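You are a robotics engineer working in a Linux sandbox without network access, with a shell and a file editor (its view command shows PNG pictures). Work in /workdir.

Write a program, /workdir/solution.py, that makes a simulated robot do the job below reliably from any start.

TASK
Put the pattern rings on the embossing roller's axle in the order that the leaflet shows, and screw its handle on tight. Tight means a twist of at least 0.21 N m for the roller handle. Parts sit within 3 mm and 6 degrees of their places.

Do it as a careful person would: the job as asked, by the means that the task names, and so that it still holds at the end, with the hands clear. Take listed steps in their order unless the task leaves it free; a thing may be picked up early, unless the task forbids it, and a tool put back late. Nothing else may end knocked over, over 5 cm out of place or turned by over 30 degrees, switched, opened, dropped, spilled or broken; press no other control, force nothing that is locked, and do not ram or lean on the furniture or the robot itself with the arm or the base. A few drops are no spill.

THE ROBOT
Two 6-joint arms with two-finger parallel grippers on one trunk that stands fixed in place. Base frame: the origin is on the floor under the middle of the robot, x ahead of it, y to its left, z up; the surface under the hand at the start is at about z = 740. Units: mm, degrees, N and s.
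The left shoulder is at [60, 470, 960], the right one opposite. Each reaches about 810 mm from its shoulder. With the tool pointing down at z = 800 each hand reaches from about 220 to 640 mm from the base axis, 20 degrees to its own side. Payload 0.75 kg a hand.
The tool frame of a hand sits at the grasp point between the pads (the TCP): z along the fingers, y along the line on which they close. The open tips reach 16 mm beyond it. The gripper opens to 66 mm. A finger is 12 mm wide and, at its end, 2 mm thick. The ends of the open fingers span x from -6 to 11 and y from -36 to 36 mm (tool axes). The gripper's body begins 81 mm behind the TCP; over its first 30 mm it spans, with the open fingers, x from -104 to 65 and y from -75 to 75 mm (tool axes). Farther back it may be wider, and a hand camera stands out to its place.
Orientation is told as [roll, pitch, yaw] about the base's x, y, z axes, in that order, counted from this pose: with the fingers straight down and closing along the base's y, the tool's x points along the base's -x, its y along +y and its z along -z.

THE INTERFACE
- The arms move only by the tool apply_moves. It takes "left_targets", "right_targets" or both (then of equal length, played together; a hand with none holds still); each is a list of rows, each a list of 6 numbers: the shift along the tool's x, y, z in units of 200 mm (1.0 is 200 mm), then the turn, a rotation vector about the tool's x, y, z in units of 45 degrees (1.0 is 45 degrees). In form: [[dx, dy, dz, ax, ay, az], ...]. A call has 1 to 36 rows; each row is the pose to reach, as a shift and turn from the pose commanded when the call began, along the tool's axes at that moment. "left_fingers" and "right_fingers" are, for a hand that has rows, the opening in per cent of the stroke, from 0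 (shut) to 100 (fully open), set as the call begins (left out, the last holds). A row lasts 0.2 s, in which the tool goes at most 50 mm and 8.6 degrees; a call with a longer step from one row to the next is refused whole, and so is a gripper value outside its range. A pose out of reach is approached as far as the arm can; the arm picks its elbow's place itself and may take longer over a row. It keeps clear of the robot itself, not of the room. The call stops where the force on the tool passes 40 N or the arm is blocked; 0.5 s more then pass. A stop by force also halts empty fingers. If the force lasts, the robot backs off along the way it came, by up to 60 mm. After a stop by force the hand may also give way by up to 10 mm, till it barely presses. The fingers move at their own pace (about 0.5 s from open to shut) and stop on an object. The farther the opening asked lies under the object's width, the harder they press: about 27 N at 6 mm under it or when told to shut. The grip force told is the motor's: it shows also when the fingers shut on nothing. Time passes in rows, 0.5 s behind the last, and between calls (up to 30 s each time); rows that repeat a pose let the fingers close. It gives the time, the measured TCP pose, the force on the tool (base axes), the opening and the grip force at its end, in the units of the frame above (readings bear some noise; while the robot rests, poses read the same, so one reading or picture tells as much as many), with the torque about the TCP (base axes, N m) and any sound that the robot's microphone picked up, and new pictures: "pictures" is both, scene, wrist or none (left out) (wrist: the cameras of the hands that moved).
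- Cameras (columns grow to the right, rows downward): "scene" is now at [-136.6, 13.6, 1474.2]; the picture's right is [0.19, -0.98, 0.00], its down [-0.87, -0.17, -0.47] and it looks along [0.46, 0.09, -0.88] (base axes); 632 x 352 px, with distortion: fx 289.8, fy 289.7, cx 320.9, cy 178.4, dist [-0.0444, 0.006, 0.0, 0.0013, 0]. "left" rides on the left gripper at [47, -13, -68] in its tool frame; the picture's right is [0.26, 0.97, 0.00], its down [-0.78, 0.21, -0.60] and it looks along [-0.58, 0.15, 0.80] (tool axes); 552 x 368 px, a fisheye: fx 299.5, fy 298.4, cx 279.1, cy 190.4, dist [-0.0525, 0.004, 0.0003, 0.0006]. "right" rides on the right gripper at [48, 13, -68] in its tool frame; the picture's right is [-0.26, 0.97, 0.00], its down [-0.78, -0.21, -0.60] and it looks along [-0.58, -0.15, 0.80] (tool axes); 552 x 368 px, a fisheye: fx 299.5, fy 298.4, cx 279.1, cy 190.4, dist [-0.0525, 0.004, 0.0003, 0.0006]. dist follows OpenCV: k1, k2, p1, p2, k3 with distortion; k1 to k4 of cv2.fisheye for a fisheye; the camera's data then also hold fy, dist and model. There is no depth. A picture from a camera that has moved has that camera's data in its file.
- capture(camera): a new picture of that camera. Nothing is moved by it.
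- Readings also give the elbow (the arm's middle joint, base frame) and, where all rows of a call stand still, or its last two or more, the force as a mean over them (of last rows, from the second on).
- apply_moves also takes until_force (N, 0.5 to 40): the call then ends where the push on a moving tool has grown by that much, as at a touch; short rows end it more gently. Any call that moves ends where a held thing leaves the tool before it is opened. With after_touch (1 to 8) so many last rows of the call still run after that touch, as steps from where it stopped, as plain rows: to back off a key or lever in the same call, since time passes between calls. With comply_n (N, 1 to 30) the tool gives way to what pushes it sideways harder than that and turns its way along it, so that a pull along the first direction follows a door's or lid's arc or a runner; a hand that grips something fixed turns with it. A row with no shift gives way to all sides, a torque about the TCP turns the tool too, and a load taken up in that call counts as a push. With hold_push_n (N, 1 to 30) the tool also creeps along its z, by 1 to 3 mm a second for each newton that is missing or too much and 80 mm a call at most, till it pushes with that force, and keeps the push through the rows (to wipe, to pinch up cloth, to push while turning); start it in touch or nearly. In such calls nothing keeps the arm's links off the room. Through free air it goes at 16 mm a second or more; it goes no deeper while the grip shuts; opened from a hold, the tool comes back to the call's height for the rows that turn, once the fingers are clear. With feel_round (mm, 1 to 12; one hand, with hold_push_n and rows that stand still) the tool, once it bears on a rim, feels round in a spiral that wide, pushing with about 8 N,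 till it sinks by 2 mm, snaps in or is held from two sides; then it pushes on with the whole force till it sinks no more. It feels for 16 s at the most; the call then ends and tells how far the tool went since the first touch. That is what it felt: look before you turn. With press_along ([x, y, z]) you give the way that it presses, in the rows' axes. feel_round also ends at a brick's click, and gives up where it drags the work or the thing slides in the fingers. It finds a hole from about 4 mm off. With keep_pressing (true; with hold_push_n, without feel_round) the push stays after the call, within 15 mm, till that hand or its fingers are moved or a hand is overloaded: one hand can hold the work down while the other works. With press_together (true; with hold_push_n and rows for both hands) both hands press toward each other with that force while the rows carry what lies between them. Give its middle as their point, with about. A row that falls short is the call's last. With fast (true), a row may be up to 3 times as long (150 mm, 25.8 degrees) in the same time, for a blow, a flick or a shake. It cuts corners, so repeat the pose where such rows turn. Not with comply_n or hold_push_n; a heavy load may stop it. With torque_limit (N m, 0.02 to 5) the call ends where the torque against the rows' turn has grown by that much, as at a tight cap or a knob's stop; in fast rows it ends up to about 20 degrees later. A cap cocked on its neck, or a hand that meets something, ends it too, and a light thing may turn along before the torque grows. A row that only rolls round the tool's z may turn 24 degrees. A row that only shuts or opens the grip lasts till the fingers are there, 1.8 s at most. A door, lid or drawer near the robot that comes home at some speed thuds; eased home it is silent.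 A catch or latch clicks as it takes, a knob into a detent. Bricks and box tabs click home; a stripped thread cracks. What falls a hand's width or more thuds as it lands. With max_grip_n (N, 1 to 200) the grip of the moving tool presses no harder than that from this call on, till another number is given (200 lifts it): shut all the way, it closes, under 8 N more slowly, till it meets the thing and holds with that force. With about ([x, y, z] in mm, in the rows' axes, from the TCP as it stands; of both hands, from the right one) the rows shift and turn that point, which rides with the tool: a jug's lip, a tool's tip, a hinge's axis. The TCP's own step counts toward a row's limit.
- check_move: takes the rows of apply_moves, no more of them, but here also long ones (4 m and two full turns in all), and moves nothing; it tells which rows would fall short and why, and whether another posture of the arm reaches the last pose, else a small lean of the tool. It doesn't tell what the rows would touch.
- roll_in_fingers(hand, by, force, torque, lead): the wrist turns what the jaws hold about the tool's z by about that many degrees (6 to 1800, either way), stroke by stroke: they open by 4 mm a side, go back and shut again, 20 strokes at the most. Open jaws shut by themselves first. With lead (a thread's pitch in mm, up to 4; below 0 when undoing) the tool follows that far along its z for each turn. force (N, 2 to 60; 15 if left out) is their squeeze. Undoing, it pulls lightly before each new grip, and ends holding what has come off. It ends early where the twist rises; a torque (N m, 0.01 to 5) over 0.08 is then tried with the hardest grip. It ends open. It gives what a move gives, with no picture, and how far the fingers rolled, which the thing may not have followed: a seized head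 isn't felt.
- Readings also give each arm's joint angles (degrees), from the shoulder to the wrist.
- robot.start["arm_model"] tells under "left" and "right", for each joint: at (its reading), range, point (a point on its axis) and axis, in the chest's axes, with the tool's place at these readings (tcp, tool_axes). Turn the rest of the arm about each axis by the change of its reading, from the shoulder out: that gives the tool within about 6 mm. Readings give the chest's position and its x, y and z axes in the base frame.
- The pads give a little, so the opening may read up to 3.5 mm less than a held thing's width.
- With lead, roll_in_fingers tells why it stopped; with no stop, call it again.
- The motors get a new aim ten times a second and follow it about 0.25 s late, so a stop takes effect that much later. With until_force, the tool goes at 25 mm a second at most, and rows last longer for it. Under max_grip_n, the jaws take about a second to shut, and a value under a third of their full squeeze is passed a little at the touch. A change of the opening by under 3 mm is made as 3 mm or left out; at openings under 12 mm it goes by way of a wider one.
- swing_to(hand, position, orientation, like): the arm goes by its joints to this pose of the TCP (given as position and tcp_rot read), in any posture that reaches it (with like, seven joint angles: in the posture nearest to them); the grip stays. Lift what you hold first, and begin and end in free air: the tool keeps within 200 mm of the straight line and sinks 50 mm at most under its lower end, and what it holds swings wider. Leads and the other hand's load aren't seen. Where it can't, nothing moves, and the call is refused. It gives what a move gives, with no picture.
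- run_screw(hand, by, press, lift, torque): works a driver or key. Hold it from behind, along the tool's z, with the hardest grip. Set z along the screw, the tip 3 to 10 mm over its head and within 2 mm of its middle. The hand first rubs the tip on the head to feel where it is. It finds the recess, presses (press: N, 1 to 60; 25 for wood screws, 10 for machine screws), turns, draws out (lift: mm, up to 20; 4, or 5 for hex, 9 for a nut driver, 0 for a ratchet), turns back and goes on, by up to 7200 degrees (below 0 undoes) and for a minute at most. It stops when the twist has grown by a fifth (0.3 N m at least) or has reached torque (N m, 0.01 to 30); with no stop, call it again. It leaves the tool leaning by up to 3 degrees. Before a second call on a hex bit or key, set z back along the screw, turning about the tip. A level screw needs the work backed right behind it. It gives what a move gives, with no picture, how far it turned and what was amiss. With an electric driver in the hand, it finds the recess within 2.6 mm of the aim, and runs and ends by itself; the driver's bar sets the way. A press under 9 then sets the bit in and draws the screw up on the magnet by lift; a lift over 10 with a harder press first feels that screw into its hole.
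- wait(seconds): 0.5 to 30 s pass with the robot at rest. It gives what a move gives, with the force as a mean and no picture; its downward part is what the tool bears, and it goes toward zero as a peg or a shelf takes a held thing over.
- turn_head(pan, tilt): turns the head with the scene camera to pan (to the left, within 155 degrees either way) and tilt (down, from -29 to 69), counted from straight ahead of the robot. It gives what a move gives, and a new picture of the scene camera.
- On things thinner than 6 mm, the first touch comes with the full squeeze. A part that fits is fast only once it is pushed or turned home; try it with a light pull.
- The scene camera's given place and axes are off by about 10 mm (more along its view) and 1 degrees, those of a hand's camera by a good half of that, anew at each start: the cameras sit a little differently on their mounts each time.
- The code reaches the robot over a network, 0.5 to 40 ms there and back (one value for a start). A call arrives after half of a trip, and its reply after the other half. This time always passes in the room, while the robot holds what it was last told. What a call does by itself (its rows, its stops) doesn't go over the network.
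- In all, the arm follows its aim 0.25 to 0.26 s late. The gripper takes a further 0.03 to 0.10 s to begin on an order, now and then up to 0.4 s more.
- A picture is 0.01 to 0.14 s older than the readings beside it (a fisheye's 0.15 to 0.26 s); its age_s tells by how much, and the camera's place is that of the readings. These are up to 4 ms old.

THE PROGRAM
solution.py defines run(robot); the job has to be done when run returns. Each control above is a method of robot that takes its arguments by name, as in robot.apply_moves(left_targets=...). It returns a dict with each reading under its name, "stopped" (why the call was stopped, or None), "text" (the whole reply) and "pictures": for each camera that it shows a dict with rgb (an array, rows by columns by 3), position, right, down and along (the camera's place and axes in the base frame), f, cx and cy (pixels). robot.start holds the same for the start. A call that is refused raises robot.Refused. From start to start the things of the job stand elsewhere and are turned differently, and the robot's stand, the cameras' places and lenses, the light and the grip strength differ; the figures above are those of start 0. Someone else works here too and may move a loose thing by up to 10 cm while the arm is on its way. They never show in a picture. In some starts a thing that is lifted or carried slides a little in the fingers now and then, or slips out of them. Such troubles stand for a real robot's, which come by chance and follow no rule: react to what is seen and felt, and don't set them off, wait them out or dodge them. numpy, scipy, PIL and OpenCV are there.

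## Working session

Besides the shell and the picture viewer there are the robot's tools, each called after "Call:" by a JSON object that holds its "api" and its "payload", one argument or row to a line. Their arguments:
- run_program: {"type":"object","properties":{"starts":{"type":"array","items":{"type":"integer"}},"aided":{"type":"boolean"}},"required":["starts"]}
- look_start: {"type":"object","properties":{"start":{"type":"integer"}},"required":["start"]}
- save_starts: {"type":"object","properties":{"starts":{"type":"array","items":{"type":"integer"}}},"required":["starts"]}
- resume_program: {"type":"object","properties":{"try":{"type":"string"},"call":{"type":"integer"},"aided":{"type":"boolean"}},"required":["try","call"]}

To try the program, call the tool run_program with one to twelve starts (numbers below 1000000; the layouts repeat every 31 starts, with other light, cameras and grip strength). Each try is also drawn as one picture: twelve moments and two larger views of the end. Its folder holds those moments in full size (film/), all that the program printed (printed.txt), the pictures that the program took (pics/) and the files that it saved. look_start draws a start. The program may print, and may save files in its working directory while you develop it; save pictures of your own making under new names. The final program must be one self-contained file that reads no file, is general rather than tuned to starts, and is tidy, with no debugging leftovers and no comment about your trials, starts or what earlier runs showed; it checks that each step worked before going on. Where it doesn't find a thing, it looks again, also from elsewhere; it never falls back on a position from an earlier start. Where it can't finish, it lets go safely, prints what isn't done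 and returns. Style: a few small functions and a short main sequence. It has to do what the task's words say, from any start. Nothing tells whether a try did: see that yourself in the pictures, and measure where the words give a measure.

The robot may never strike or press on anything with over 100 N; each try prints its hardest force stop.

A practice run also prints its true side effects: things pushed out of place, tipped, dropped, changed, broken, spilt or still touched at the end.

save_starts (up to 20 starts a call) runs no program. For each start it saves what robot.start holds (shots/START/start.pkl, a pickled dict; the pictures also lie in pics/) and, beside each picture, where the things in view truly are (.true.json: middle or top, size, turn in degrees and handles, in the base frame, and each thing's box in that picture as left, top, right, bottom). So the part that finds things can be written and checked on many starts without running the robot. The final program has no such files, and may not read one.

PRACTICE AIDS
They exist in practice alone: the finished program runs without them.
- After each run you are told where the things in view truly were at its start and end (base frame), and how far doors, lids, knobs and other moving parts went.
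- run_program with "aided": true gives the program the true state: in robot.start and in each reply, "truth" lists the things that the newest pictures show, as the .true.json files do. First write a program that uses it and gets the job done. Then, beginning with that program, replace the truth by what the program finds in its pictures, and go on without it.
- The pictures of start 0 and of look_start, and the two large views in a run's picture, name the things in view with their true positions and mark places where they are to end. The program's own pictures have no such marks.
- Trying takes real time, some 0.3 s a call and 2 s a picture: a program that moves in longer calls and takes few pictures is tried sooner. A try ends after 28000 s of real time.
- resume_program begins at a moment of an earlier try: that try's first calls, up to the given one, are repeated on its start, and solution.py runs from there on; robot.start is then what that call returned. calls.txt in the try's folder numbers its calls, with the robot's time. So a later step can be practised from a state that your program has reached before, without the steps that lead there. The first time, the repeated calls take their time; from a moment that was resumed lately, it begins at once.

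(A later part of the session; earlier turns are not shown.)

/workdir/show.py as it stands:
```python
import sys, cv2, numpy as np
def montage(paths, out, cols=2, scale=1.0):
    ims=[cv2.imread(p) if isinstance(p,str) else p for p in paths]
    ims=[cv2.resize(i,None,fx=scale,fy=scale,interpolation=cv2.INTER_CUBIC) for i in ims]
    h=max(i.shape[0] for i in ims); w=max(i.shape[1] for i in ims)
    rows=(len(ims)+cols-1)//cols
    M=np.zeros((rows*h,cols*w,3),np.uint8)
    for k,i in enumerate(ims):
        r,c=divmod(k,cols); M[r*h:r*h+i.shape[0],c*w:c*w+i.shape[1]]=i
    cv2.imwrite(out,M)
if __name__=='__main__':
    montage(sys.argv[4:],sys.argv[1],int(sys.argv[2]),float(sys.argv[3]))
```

Call:
{"api": "run_program", "payload": {
  "starts": [1],
  "aided": true
}}

```text
start 1: the program ran to its end; ended at 19 s after 13 calls; force stops 0; side effects: none; picture: runs/004_start1/film.png
truly, at the start (base frame, mm): guide ring middle [397.0, 52.0, 744.0], turned 86.0 degrees; spacer ring middle [524.0, -197.0, 745.0], turned 78.0 degrees; fluted ring middle [457.0, 247.0, 744.0], turned -3.0 degrees; ribbed ring middle [335.0, -78.0, 747.0], turned 36.0 degrees; beaded ring middle [371.0, 238.0, 745.0], turned 40.0 degrees; quilted ring middle [580.0, 112.0, 751.0], turned -149.0 degrees; beaded ring middle [431.0, -158.0, 745.0], turned 76.0 degrees; ribbed ring middle [450.0, -61.0, 747.0], turned 92.0 degrees; fluted ring middle [324.0, -234.0, 744.0], turned -6.0 degrees; spacer ring middle [321.0, 162.0, 745.0], turned 138.0 degrees; guide ring middle [542.0, -118.0, 744.0], turned -53.0 degrees; roller handle middle [445.0, -249.0, 754.0], turned 165.0 degrees; roller axle middle [490.0, 10.0, 845.0], turned -90.0 degrees; pink macaron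 box inner wall middle [412.0, -388.0, 741.0], turned to 0.0 degrees (shut 90.0, open 0.0); pink macaron box wall top middle [412.0, -415.0, 741.0], turned to -0.0 degrees (shut 90.0, open 0.0); pink macaron box right front ear middle [317.0, -441.0, 741.0], turned to -0.0 degrees (shut 90.0, open 0.0)
truly, at the end (base frame, mm): guide ring middle [397.0, 52.0, 744.0], turned 86.0 degrees; spacer ring middle [524.0, -197.0, 745.0], turned 78.0 degrees; fluted ring middle [457.0, 247.0, 744.0], turned -3.0 degrees; ribbed ring middle [335.0, -78.0, 747.0], turned 36.0 degrees; beaded ring middle [371.0, 238.0, 745.0], turned 40.0 degrees; quilted ring middle [580.0, 112.0, 751.0], turned -149.0 degrees; beaded ring middle [431.0, -158.0, 745.0], turned 76.0 degrees; ribbed ring middle [450.0, -61.0, 747.0], turned 92.0 degrees; fluted ring middle [324.0, -234.0, 744.0], turned -6.0 degrees; spacer ring middle [321.0, 162.0, 745.0], turned 138.0 degrees; guide ring middle [542.0, -118.0, 744.0], turned -53.0 degrees; roller handle middle [445.0, -249.0, 754.0], turned 165.0 degrees; pink macaron box inner wall middle [412.0, -388.0, 741.0], turned to 0.0 degrees (shut 90.0, open 0.0); pink macaron box wall top middle [412.0, -415.0, 741.0], turned to -0.0 degrees (shut 90.0, open 0.0); pink macaron box front wall middle [412.0, -442.0, 741.0], turned to -0.0 degrees (shut 90.0, open 0.0); pink macaron box left front ear middle [508.0, -441.0, 741.0], turned to -0.0 degrees (shut 90.0, open 0.0)
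truly, parts that move: pink macaron box inner wall turns from 90 (shut) to 0 (open) degrees: 0 at the start, 0 to 0 on the way, 0 at the end; pink macaron box wall top turns from 90 (shut) to 0 (open) degrees: -0 at the start, -0 to -0 on the way, -0 at the end; pink macaron box right front ear turns from 90 (shut) to 0 (open) degrees: -0 at the start, -0 to -0 on the way, -0 at the end; pink macaron box front wall turns from 90 (shut) to 0 (open) degrees: -0 at the start, -0 to -0 on the way, -0 at the end; pink macaron box left front ear turns from 90 (shut) to 0 (open) degrees: -0 at the start, -0 to -0 on the way, -0 at the end
: 0.1
right_joint angles: [30.7, -14.7, 0.0, 108.0, 0.3, 87.0, 31.0]
right_elbow: [44.0, -480.1, 1265.0]
right joints allow a turn about the tool's z of: [140.0, -200.0]
chest position: [-0.1, -0.1, 959.8]
chest axes: [[1.0, 0.0, 0.0], [0.0, 1.0, 0.0], [0.0, 0.0, 1.0]]
head pan, tilt: [-15.3, 49.3]
dict_keys(['stopped', 'text', 'clock', 'left_position', 'left_tcp_rot', 'left_wrist_force', 'left_moment', 'left_gripper_width', 'left_grip_force', 'left_joint angles', 'left_elbow', 'right_position', 'right_tcp_rot', 'right_wrist_force', 'right_moment', 'right_gripper_width', 'right_grip_force', 'right_joint angles', 'right_elbow', "right joints allow a turn about the tool's z of", 'chest position', 'chest axes', 'head pan, tilt', 'truth', 'pictures'])
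left cmd [ 300.  300. 1050.] [0. 0. 0.] got [ 302.6  301.1 1049.6] [0.  0.3 0.1] f [ 4.8 -3.7  3.1] w 66.0 q [ 34.7 -11.7   0.  104.9   0.2  87.2  34.8] None
left cmd [ 530.   90. 1030.] [  0. -30.   0.] got [ 533.1   90.  1029.9] [ -0.6 -29.4   0.5] f [-7.9  9.1 -4.1] w 66.0 q [ 45.3  39.7   0.   40.5 -20.5  78.7  45.8] None
left cmd [ 530.  -10. 1030.] [  0. -30.   0.] got [ 529.8   56.7 1031.2] [ -0.6 -29.7  -0.1] f [-4.5  4.1 -1.7] w 66.0 q [ 47.9  52.3   0.   16.5 -21.1  89.8  43.7] None
left cmd [ 470.   30. 1000.] [0. 0. 0.] got [472.   98.7 986.1] [ 0.8  1.  -0.2] f [ 1.7 -1.7 -2.9] w 66.0 q [ 42.   51.4   0.   22.1   0.1 107.8  41.8] None
left cmd [410.  30. 960.] [0. 0. 0.] got [408.   98.3 948.3] [ 0.9  1.4 -0.4] f [ 7.6 -8.  -0.2] w 66.0 q [46.7 33.7  0.  61.7  0.4 86.2 46.2] None
left cmd [410.  30. 900.] [  0. -30.   0.] got [409.8  98.4 893.2] [  0.5 -28.9  -0.2] f [ 4.7 -6.4 -2.2] w 66.0 q [ 55.8  25.7   0.   91.4 -31.5  50.6  73.3] None
left cmd [ 410.   30. 1030.] [0. 0. 0.] got [ 407.7  103.2 1029. ] [-0.3 -0.3  0. ] f [-6.5  7.4 -2. ] w 66.0 q [46.5 31.5  0.  50.1  0.  98.1 46.5] None
left cmd [ 300.  300. 1050.] [0. 0. 0.] got [ 300.4  370.8 1046.2] [-0.7  0.  -0.1] f [ 5.3 -1.8  1.3] w 66.0 q [ 21.9 -18.8   0.  112.2   0.7  86.4  21.8] None
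right cmd [ 445. -249. 1000.] [0. 0. 0.] got [ 445.4 -247.9 1001.4] [ 0.2  0.3 -0.1] f [-5.5 -4.4 -3.3] w 66.0 q [29.8 17.4  0.  77.8  0.4 85.  29.8] None
right cmd [ 445. -249.  830.] [0. 0. 0.] got [ 444.1 -247.9  836.4] [ 0.5 -0.1 -0.2] f [0.8 0.6 2.8] w 66.0 q [29.9 27.4  0.  95.5  0.4 56.8 29.8] None
right cmd [ 445. -249.  800.] [0. 0. 0.] got [ 445.8 -246.6  806.8] [ 0.5 -0.1 -0.2] f [0.9 1.1 2.5] w 66.0 q [29.9 30.8  0.  96.1  0.5 52.7 29.8] None
```

```bash
cd /workdir; ls -R runs/004_start1; cat runs/004_start1/calls.txt; head -c 3500 runs/004_start1/printed.txt | tail -c 1800
```

```text
runs/004_start1:
calls.txt
film
film.png
log.pkl
pics
printed.txt
solution.py

runs/004_start1/film:
00_0s.png
01_5s.png
02_7s.png
03_8s.png
04_9s.png
05_10s.png
06_10s.png
07_12s.png
08_17s.png
09_18s.png
10_19s.png
11_19s.png

runs/004_start1/pics:
000_left.json
000_left.png
000_right.json
000_right.png
000_scene.json
000_scene.png
003_scene.json
003_scene.png
004_left.json
004_left.png
004_scene.json
004_scene.png
005_left.json
005_left.png
005_scene.json
005_scene.png
006_left.json
006_left.png
006_scene.json
006_scene.png
007_left.json
007_left.png
007_scene.json
007_scene.png
008_left.json
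008_left.png
008_scene.json
008_scene.png
011_right.json
011_right.png
011_scene.json
011_scene.png
012_right.json
012_right.png
012_scene.json
012_scene.png
013_right.json
013_right.png
013_scene.json
013_scene.png
1 1.8 s apply_moves
2 3.5 s apply_moves
3 4.7 s turn_head
4 7.0 s apply_moves
5 7.8 s apply_moves
6 9.1 s apply_moves
7 10.1 s apply_moves
8 11.5 s apply_moves
9 12.9 s apply_moves
10 15.0 s apply_moves
11 16.6 s apply_moves
12 18.1 s apply_moves
13 18.9 s apply_moves
ller axle', 'centre': [490.0, 10.0, 845.0], 'size': [28.0, 28.0, 194.0], 'yaw': -90.0, 'tilt': 0, 'foot_top_z': [748.0, 942.0]}, {'name': 'pink macaron box inner wall', 'centre': [412.0, -388.0, 741.0], 'handles': [[412.0, -372.0, 741.0]], 'moves': 'turns', 'axis': [1.0, 0.0, 0.0], 'pivot': [412.0, -412.0, 741.0], 'now': 0.0, 'shut_open': [90.0, 0.0]}, {'name': 'pink macaron box wall top', 'centre': [412.0, -415.0, 741.0], 'moves': 'turns', 'axis': [1.0, 0.0, 0.0], 'pivot': [412.0, -419.0, 741.0], 'now': -0.0, 'shut_open': [90.0, 0.0]}, {'name': 'pink macaron box right front ear', 'centre': [317.0, -441.0, 741.0], 'handles': [[321.0, -418.0, 741.0]], 'moves': 'turns', 'axis': [1.0, 0.0, 0.0], 'pivot': [316.0, -470.0, 741.0], 'now': -0.0, 'shut_open': [90.0, 0.0]}]
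right cmd [ 300. -330. 1050.] [0. 0. 0.] got [ 299.9 -326.2 1048.3] [ 0.1  0.4 -0.3] f [4.7 3.6 2.3] w 66.0 q [ 30.7 -14.7   0.  108.    0.3  87.   31. ] None
clock: 1.8
left_position: [275.3, 88.0, 1070.8]
left_tcp_rot: [0.6, 0.3, -0.2]
left_wrist_force: [2.3, -4.2, 2.0]
left_moment: [0.12, 0.06, 0.01]
left_gripper_width: 66.0
left_grip_force: 0.1
left_joint angles: [60.6, 16.8, 0.0, 65.4, 0.0, 98.4, 60.3]
left_elbow: [131.1, 345.0, 1230.0]
right_position: [299.9, -326.2, 1048.3]
right_tcp_rot: [0.1, 0.4, -0.3]
right_wrist_force: [4.7, 3.6, 2.3]
right_moment: [-0.08, 0.05, -0.02]
right_gripper_width: 66.0
right_grip_force: 0.1
right_joint angles: [30.7, -14.7, 0.0, 108.0, 0.3, 87.0, 31.0]
right_elbow: [44.0, -480.1, 1265.0]
right joints allow a turn about the tool's z of: [140.0, -200.0]
chest position: [-0.1, -0.1, 959.8]
chest axes: [[1.0, 0.0, 0.0], [0.0, 1.0, 0.0], [0.0, 0.0, 1.0]]
head pan, tilt: [-15.3, 49.3]
dict_keys(['stopped', 'text', 'clock', 'left_position', 'left_tcp_rot', 'left_wrist_force', 'le
```

View /workdir/runs/004_start1/film.png

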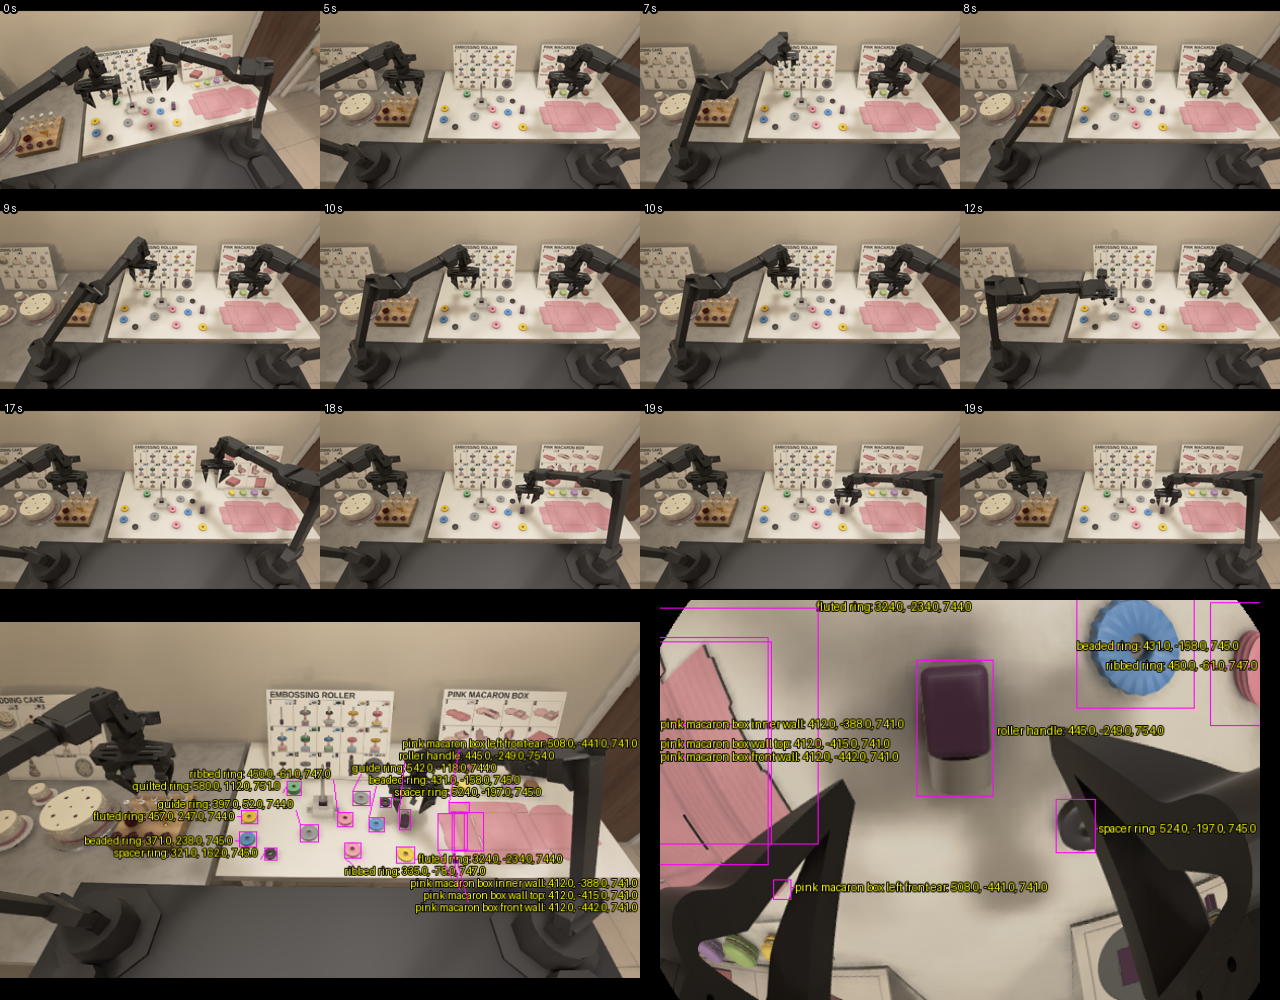

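```bash
cd /workdir; python3 - <<'EOF'
import cv2
from show import montage
P='runs/004_start1/pics/'
ims=[cv2.rotate(cv2.imread(P+f'00{k}_left.png'),cv2.ROTATE_180) for k in (4,5,7,8)]
montage(ims,'v/a.png',2,1.7)
im=cv2.imread(P+'003_scene.png')
montage([im[50:280,200:460]],'v/b.png',1,5)
EOF
```

```text
(no output)
```

View /workdir/v/a.png

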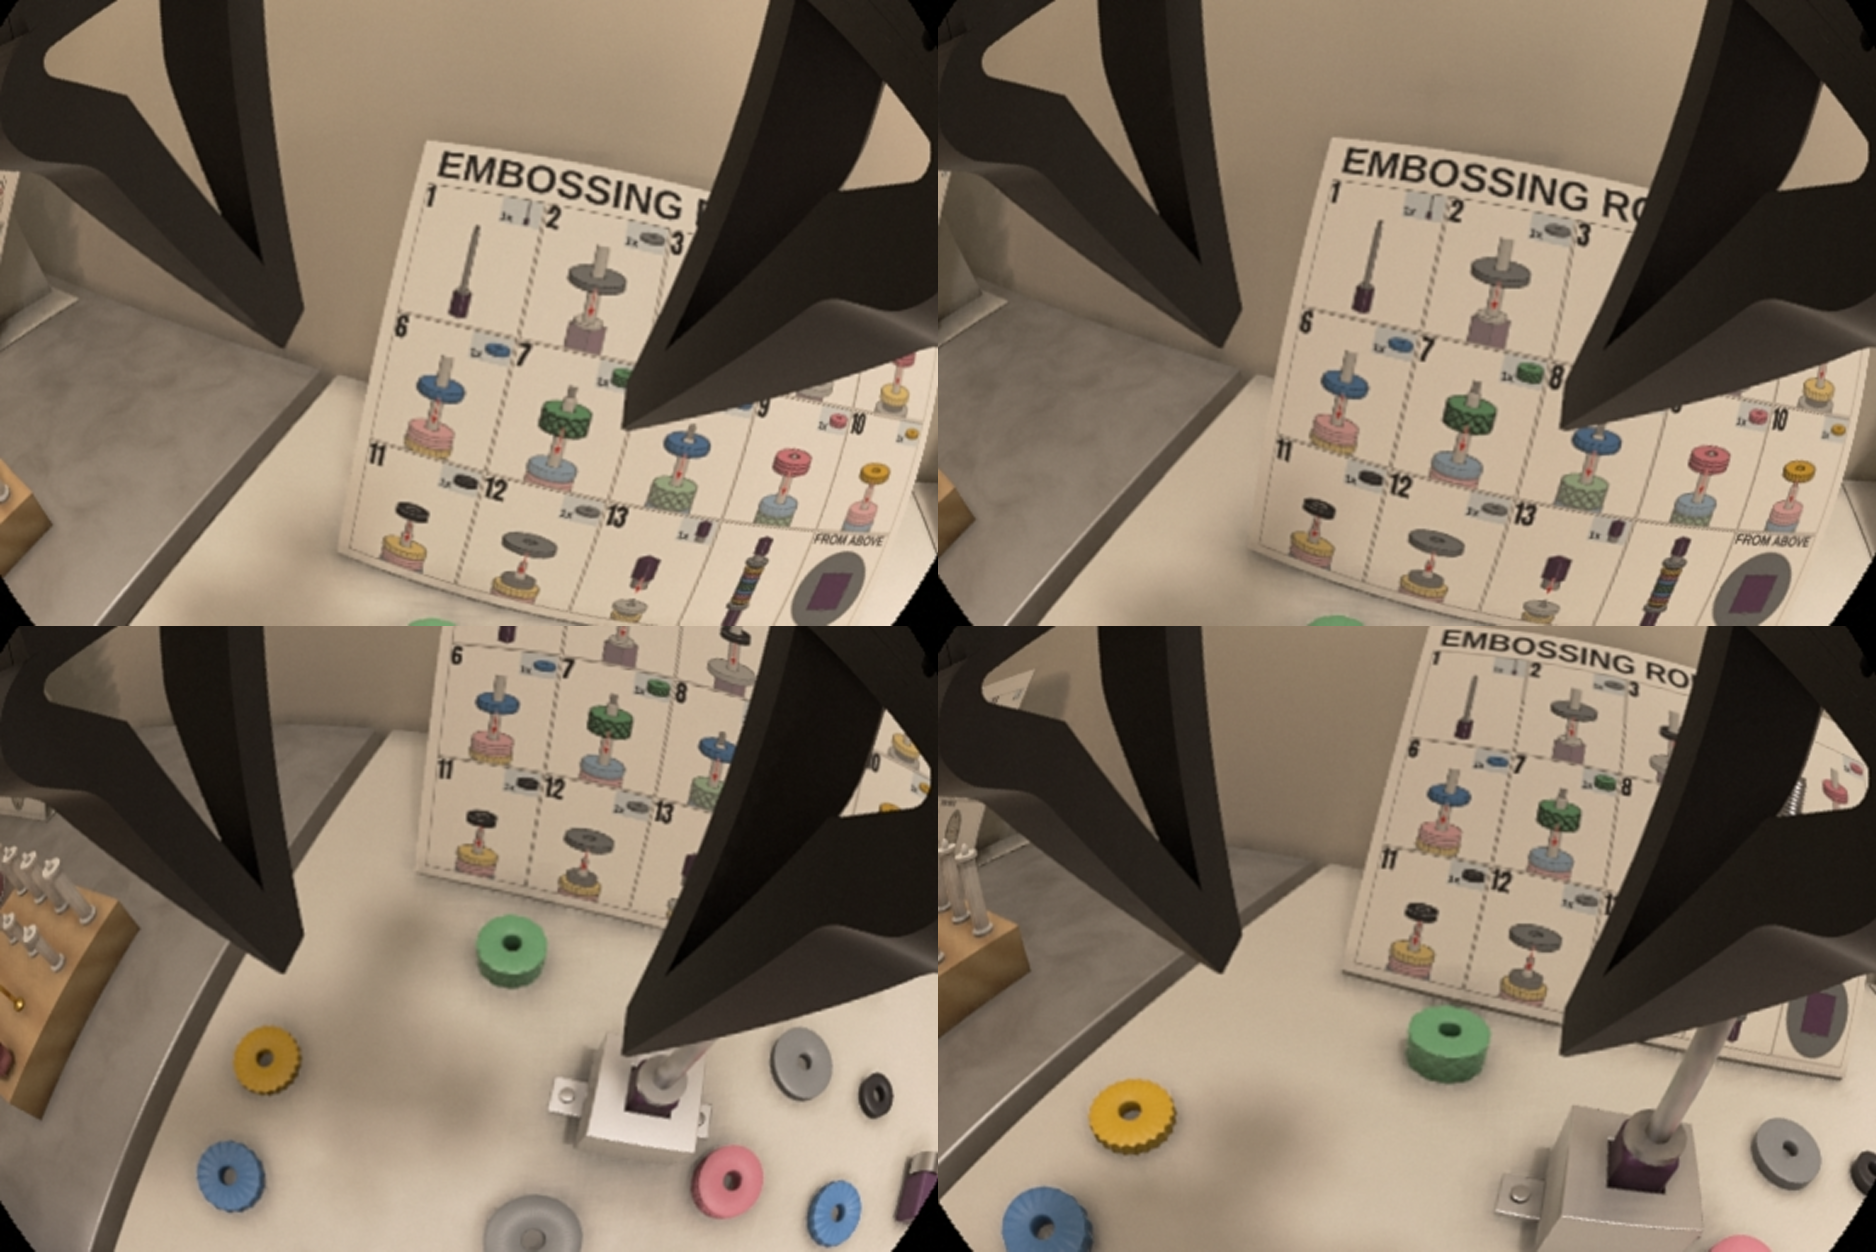

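View /workdir/v/b.png

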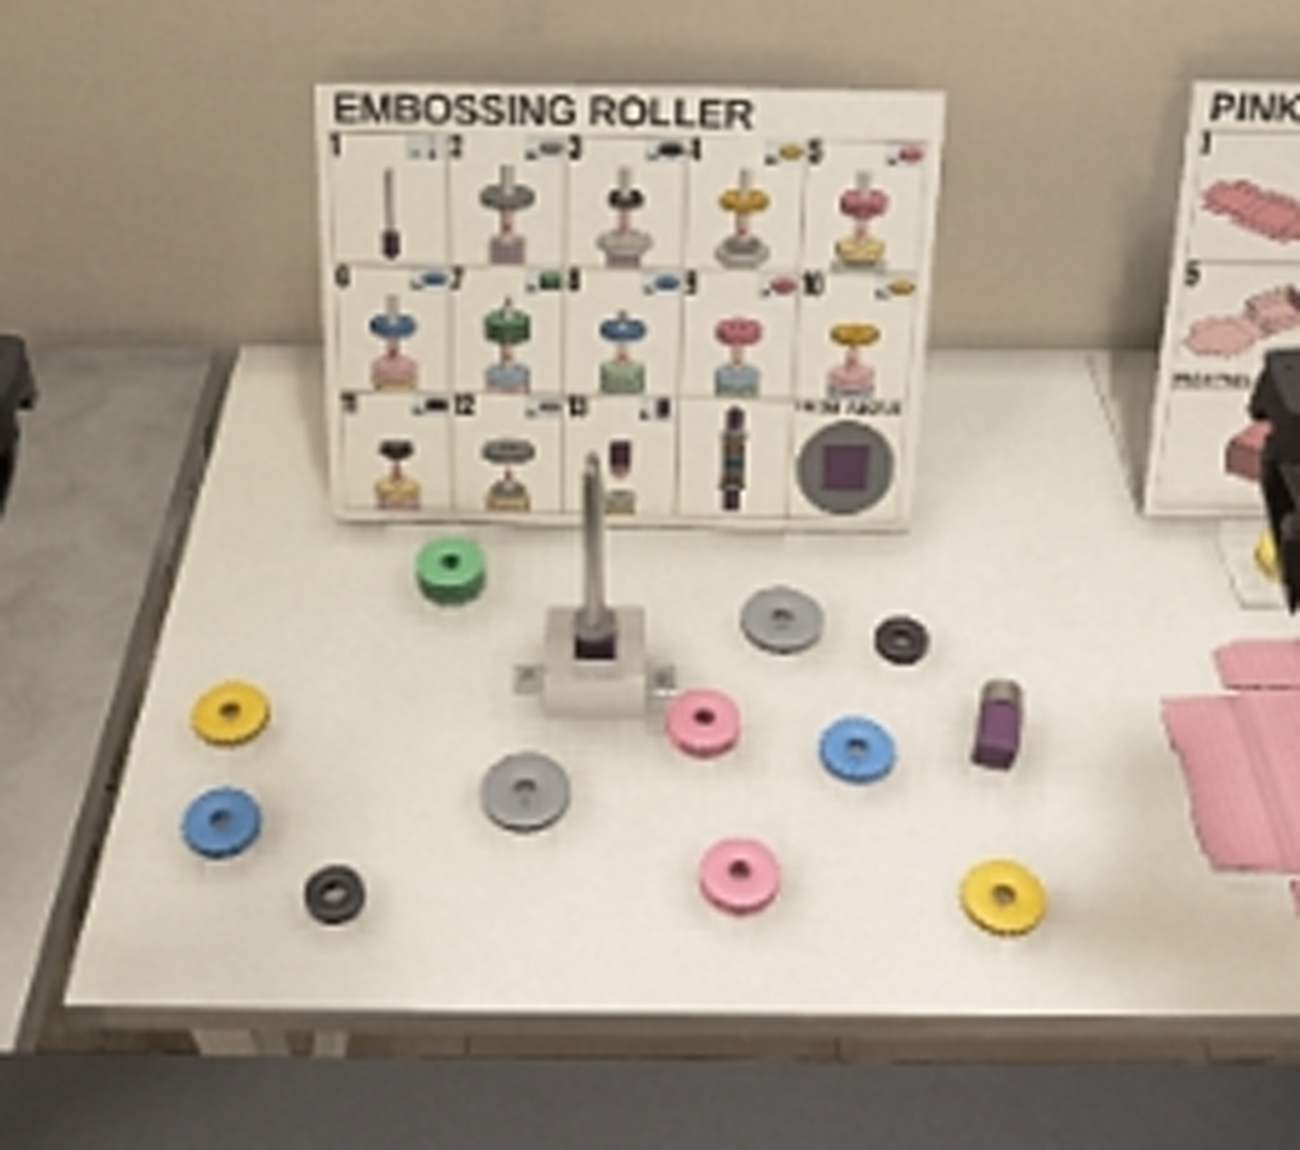

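```bash
cd /workdir; cat > data.py <<'EOF'
import json,pickle,numpy as np
def truth(s):
    T={}
    for c in ['scene','left','right']:
        for t in json.load(open(f'/workdir/shots/{s}/pics/000_{c}.true.json'))['things']:
            T[(t['name'],tuple(t['centre']))]=t
    return list(T.values())
def start(s): return pickle.load(open(f'/workdir/shots/{s}/start.pkl','rb'))
EOF
python3 - <<'EOF'
import cv2,numpy as np
from data import *
from show import montage
np.set_printoptions(precision=0,suppress=True,linewidth=200)
ims=[]
for s in range(31):
    T=truth(s); S=start(s)
    ax=[t for t in T if t['name']=='roller axle']
    rings=[t for t in T if t['name'].endswith(' ring') ]
    h=[t for t in T if t['name']=='roller handle']
    P=np.array([t['centre'][:2] for t in rings+h]); a=np.array(ax[0]['centre'][:2])
    D=np.linalg.norm(P[:,None]-P[None],axis=2)+np.eye(len(P))*1e3
    print(s,a,ax[0]['yaw'],ax[0]['foot_top_z'],len(rings),'x',P[:,0].min(),P[:,0].max(),'y',P[:,1].min(),P[:,1].max(),'rel',(P-a).min(0),(P-a).max(0),'mind',D.min().round(),'dax',np.linalg.norm(P-a,axis=1).min().round(),'h',h and (h[0]['centre'],h[0]['yaw'],h[0]['tilt']),[ (t['centre'],t['yaw']) for t in T if t['name']=='leaflet'], S['left_position'][2],S['right_position'][2])
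    pic=S['pictures']['scene']
    # leaflet view
    c=np.array([a[0]+225,a[1]+38,873.])
    us,vs=np.meshgrid(np.linspace(260,-260,390),np.linspace(170,-170,255))
    X=c+us[...,None]*np.array([0,1,0])+vs[...,None]*np.array([0.35,0,0.937])
    Rc=np.array([pic['right'],pic['down'],pic['along']])
    Y=(X-pic['position'])@Rc.T
    x=Y[...,0]/Y[...,2];y=Y[...,1]/Y[...,2];r2=x*x+y*y;k=1+pic['dist'][0]*r2+pic['dist'][1]*r2*r2
    ims.append(cv2.remap(pic['rgb'][...,::-1].copy(),(pic['f']*x*k+pic['cx']).astype('f'),(pic['f']*y*k+pic['cy']).astype('f'),cv2.INTER_CUBIC))
montage(ims,'v/a.png',5,1)
EOF
```

```text
0 [440. -40.] -90.0 [748.0, 942.0] 11 x 248.0 684.0 y -345.0 200.0 rel [-192. -305.] [244. 240.] mind 71.0 dax 68.0 h ([684.0, -276.0, 754.0], 156.0, 92) [([665.0, -2.0, 873.0], -91.0)] 1003.4 1119.9
1 [490.  10.] -90.0 [748.0, 942.0] 11 x 321.0 580.0 y -249.0 247.0 rel [-169. -259.] [ 90. 237.] mind 81.0 dax 81.0 h ([445.0, -249.0, 754.0], 165.0, 92) [] 1071.0 1041.2
2 [540.  60.] -90.0 [748.0, 942.0] 11 x 328.0 701.0 y -226.0 265.0 rel [-212. -286.] [161. 205.] mind 92.0 dax 77.0 h ([377.0, -175.0, 754.0], -10.0, 92) [] 1050.6 1004.0
3 [490.  10.] -90.0 [748.0, 942.0] 11 x 307.0 580.0 y -304.0 204.0 rel [-183. -314.] [ 90. 194.] mind 69.0 dax 73.0 h ([531.0, -121.0, 754.0], -32.0, 92) [] 1004.9 1085.7
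4 [490. -90.] -90.0 [748.0, 942.0] 11 x 283.0 577.0 y -323.0 65.0 rel [-207. -233.] [ 87. 155.] mind 85.0 dax 74.0 h ([577.0, -231.0, 754.0], -49.0, 92) [] 1060.1 1036.9
5 [440.  60.] -90.0 [748.0, 942.0] 11 x 257.0 593.0 y -270.0 314.0 rel [-183. -330.] [153. 254.] mind 71.0 dax 89.0 h ([450.0, -270.0, 754.0], -60.0, 92) [] 1086.6 1005.5
6 [440. -40.] -90.0 [748.0, 942.0] 11 x 281.0 540.0 y -355.0 211.0 rel [-159. -315.] [100. 251.] mind 84.0 dax 79.0 h ([386.0, -226.0, 754.0], 17.0, 92) [] 1028.3 1033.7
7 [490. -40.] -90.0 [748.0, 942.0] 11 x 320.0 630.0 y -314.0 245.0 rel [-170. -274.] [140. 285.] mind 83.0 dax 85.0 h ([531.0, 67.0, 754.0], 165.0, 92) [] 1093.5 1004.8
8 [540.  10.] -90.0 [748.0, 942.0] 11 x 359.0 635.0 y -330.0 240.0 rel [-181. -340.] [ 95. 230.] mind 83.0 dax 68.0 h ([471.0, -84.0, 754.0], 180.0, 92) [] 1005.3 1030.5
9 [490. -40.] -90.0 [748.0, 942.0] 11 x 312.0 570.0 y -286.0 210.0 rel [-178. -246.] [ 80. 250.] mind 64.0 dax 80.0 h ([457.0, 42.0, 754.0], 37.0, 92) [] 1004.3 1127.2
10 [440.  10.] -90.0 [748.0, 942.0] 11 x 281.0 534.0 y -319.0 242.0 rel [-159. -329.] [ 94. 232.] mind 80.0 dax 81.0 h ([321.0, -219.0, 754.0], 93.0, 92) [] 1071.0 1067.9
11 [540.  10.] -90.0 [748.0, 942.0] 11 x 333.0 630.0 y -247.0 238.0 rel [-207. -257.] [ 90. 228.] mind 74.0 dax 94.0 h ([520.0, 140.0, 754.0], 79.0, 92) [] 1084.0 1099.1
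12 [490.  10.] -90.0 [748.0, 942.0] 11 x 316.0 649.0 y -271.0 242.0 rel [-174. -281.] [159. 232.] mind 87.0 dax 63.0 h ([649.0, -219.0, 754.0], -170.0, 92) [] 1005.2 1069.2
13 [540.  60.] -90.0 [748.0, 942.0] 11 x 351.0 612.0 y -176.0 263.0 rel [-189. -236.] [ 72. 203.] mind 72.0 dax 84.0 h ([477.0, 188.0, 754.0], 169.0, 92) [] 1005.0 1042.9
14 [540. 110.] -90.0 [748.0, 942.0] 11 x 347.0 655.0 y -213.0 388.0 rel [-193. -323.] [115. 278.] mind 78.0 dax 75.0 h ([655.0, -156.0, 754.0], 65.0, 92) [] 1105.4 1003.6
15 [440.  60.] -90.0 [748.0, 942.0] 11 x 263.0 533.0 y -238.0 271.0 rel [-177. -298.] [ 93. 211.] mind 78.0 dax 82.0 h ([457.0, -219.0, 754.0], -39.0, 92) [([695.0, 66.0, 873.0], -89.0)] 1005.1 1069.4
16 [490. -40.] -90.0 [748.0, 942.0] 11 x 295.0 610.0 y -303.0 159.0 rel [-195. -263.] [120. 199.] mind 79.0 dax 84.0 h ([382.0, -23.0, 754.0], -38.0, 92) [([741.0, -30.0, 873.0], -91.0)] 1034.2 1096.8
17 [490. -90.] -90.0 [748.0, 942.0] 11 x 323.0 579.0 y -399.0 124.0 rel [-167. -309.] [ 89. 214.] mind 81.0 dax 71.0 h ([551.0, -41.0, 754.0], 135.0, 92) [] 1003.2 1064.9
18 [440.  60.] -90.0 [748.0, 942.0] 11 x 285.0 621.0 y -215.0 329.0 rel [-155. -275.] [181. 269.] mind 72.0 dax 86.0 h ([371.0, -106.0, 754.0], 103.0, 92) [] 1037.7 1058.2
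19 [540.  10.] -90.0 [748.0, 942.0] 11 x 333.0 632.0 y -313.0 247.0 rel [-207. -323.] [ 92. 237.] mind 83.0 dax 76.0 h ([411.0, -79.0, 754.0], 88.0, 92) [] 1030.1 1100.4
20 [540.  60.] -90.0 [748.0, 942.0] 11 x 366.0 652.0 y -245.0 308.0 rel [-174. -305.] [112. 248.] mind 74.0 dax 83.0 h ([495.0, -57.0, 754.0], 8.0, 92) [] 1119.3 1004.5
21 [440.  10.] -90.0 [748.0, 942.0] 11 x 286.0 538.0 y -273.0 245.0 rel [-154. -283.] [ 98. 235.] mind 77.0 dax 82.0 h ([389.0, 75.0, 754.0], -123.0, 92) [] 1045.8 1059.8
22 [440.  60.] -90.0 [748.0, 942.0] 11 x 265.0 594.0 y -247.0 305.0 rel [-175. -307.] [154. 245.] mind 89.0 dax 68.0 h ([315.0, -223.0, 754.0], -107.0, 92) [] 1042.2 1044.3
23 [440.  10.] -90.0 [748.0, 942.0] 11 x 232.0 553.0 y -283.0 255.0 rel [-208. -293.] [113. 245.] mind 83.0 dax 69.0 h ([456.0, -283.0, 754.0], -22.0, 92) [([667.0, -35.0, 873.0], -89.0)] 1096.7 1039.1
24 [440. -40.] -90.0 [748.0, 942.0] 11 x 251.0 591.0 y -300.0 224.0 rel [-189. -260.] [151. 264.] mind 75.0 dax 59.0 h ([545.0, -208.0, 754.0], 175.0, 92) [] 1033.0 1035.0
25 [440.  10.] -90.0 [748.0, 942.0] 11 x 250.0 529.0 y -286.0 205.0 rel [-190. -296.] [ 89. 195.] mind 76.0 dax 110.0 h ([529.0, -172.0, 754.0], -58.0, 92) [([684.0, 1.0, 873.0], -90.0)] 1004.3 1073.6
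26 [540. -40.] -90.0 [748.0, 942.0] 11 x 366.0 624.0 y -326.0 201.0 rel [-174. -286.] [ 84. 241.] mind 94.0 dax 81.0 h ([431.0, -201.0, 754.0], -128.0, 92) [] 1004.0 1051.1
27 [440. -40.] -90.0 [748.0, 942.0] 11 x 249.0 540.0 y -310.0 186.0 rel [-191. -270.] [100. 226.] mind 85.0 dax 90.0 h ([528.0, -60.0, 754.0], 50.0, 92) [([700.0, 2.0, 873.0], -90.0)] 1003.7 1064.1
28 [440.  10.] -90.0 [748.0, 942.0] 11 x 250.0 522.0 y -263.0 221.0 rel [-190. -273.] [ 82. 211.] mind 90.0 dax 77.0 h ([407.0, -208.0, 754.0], 113.0, 92) [([691.0, 37.0, 873.0], -90.0)] 1035.5 1136.5
29 [440. -40.] -90.0 [748.0, 942.0] 11 x 292.0 536.0 y -318.0 227.0 rel [-148. -278.] [ 96. 267.] mind 81.0 dax 81.0 h ([524.0, -307.0, 754.0], 19.0, 92) [([696.0, -47.0, 873.0], -90.0)] 1046.2 1005.3
30 [490.  10.] -90.0 [748.0, 942.0] 11 x 286.0 572.0 y -227.0 240.0 rel [-204. -237.] [ 82. 230.] mind 88.0 dax 63.0 h ([478.0, -116.0, 754.0], 59.0, 92) [] 1078.7 1063.2
```

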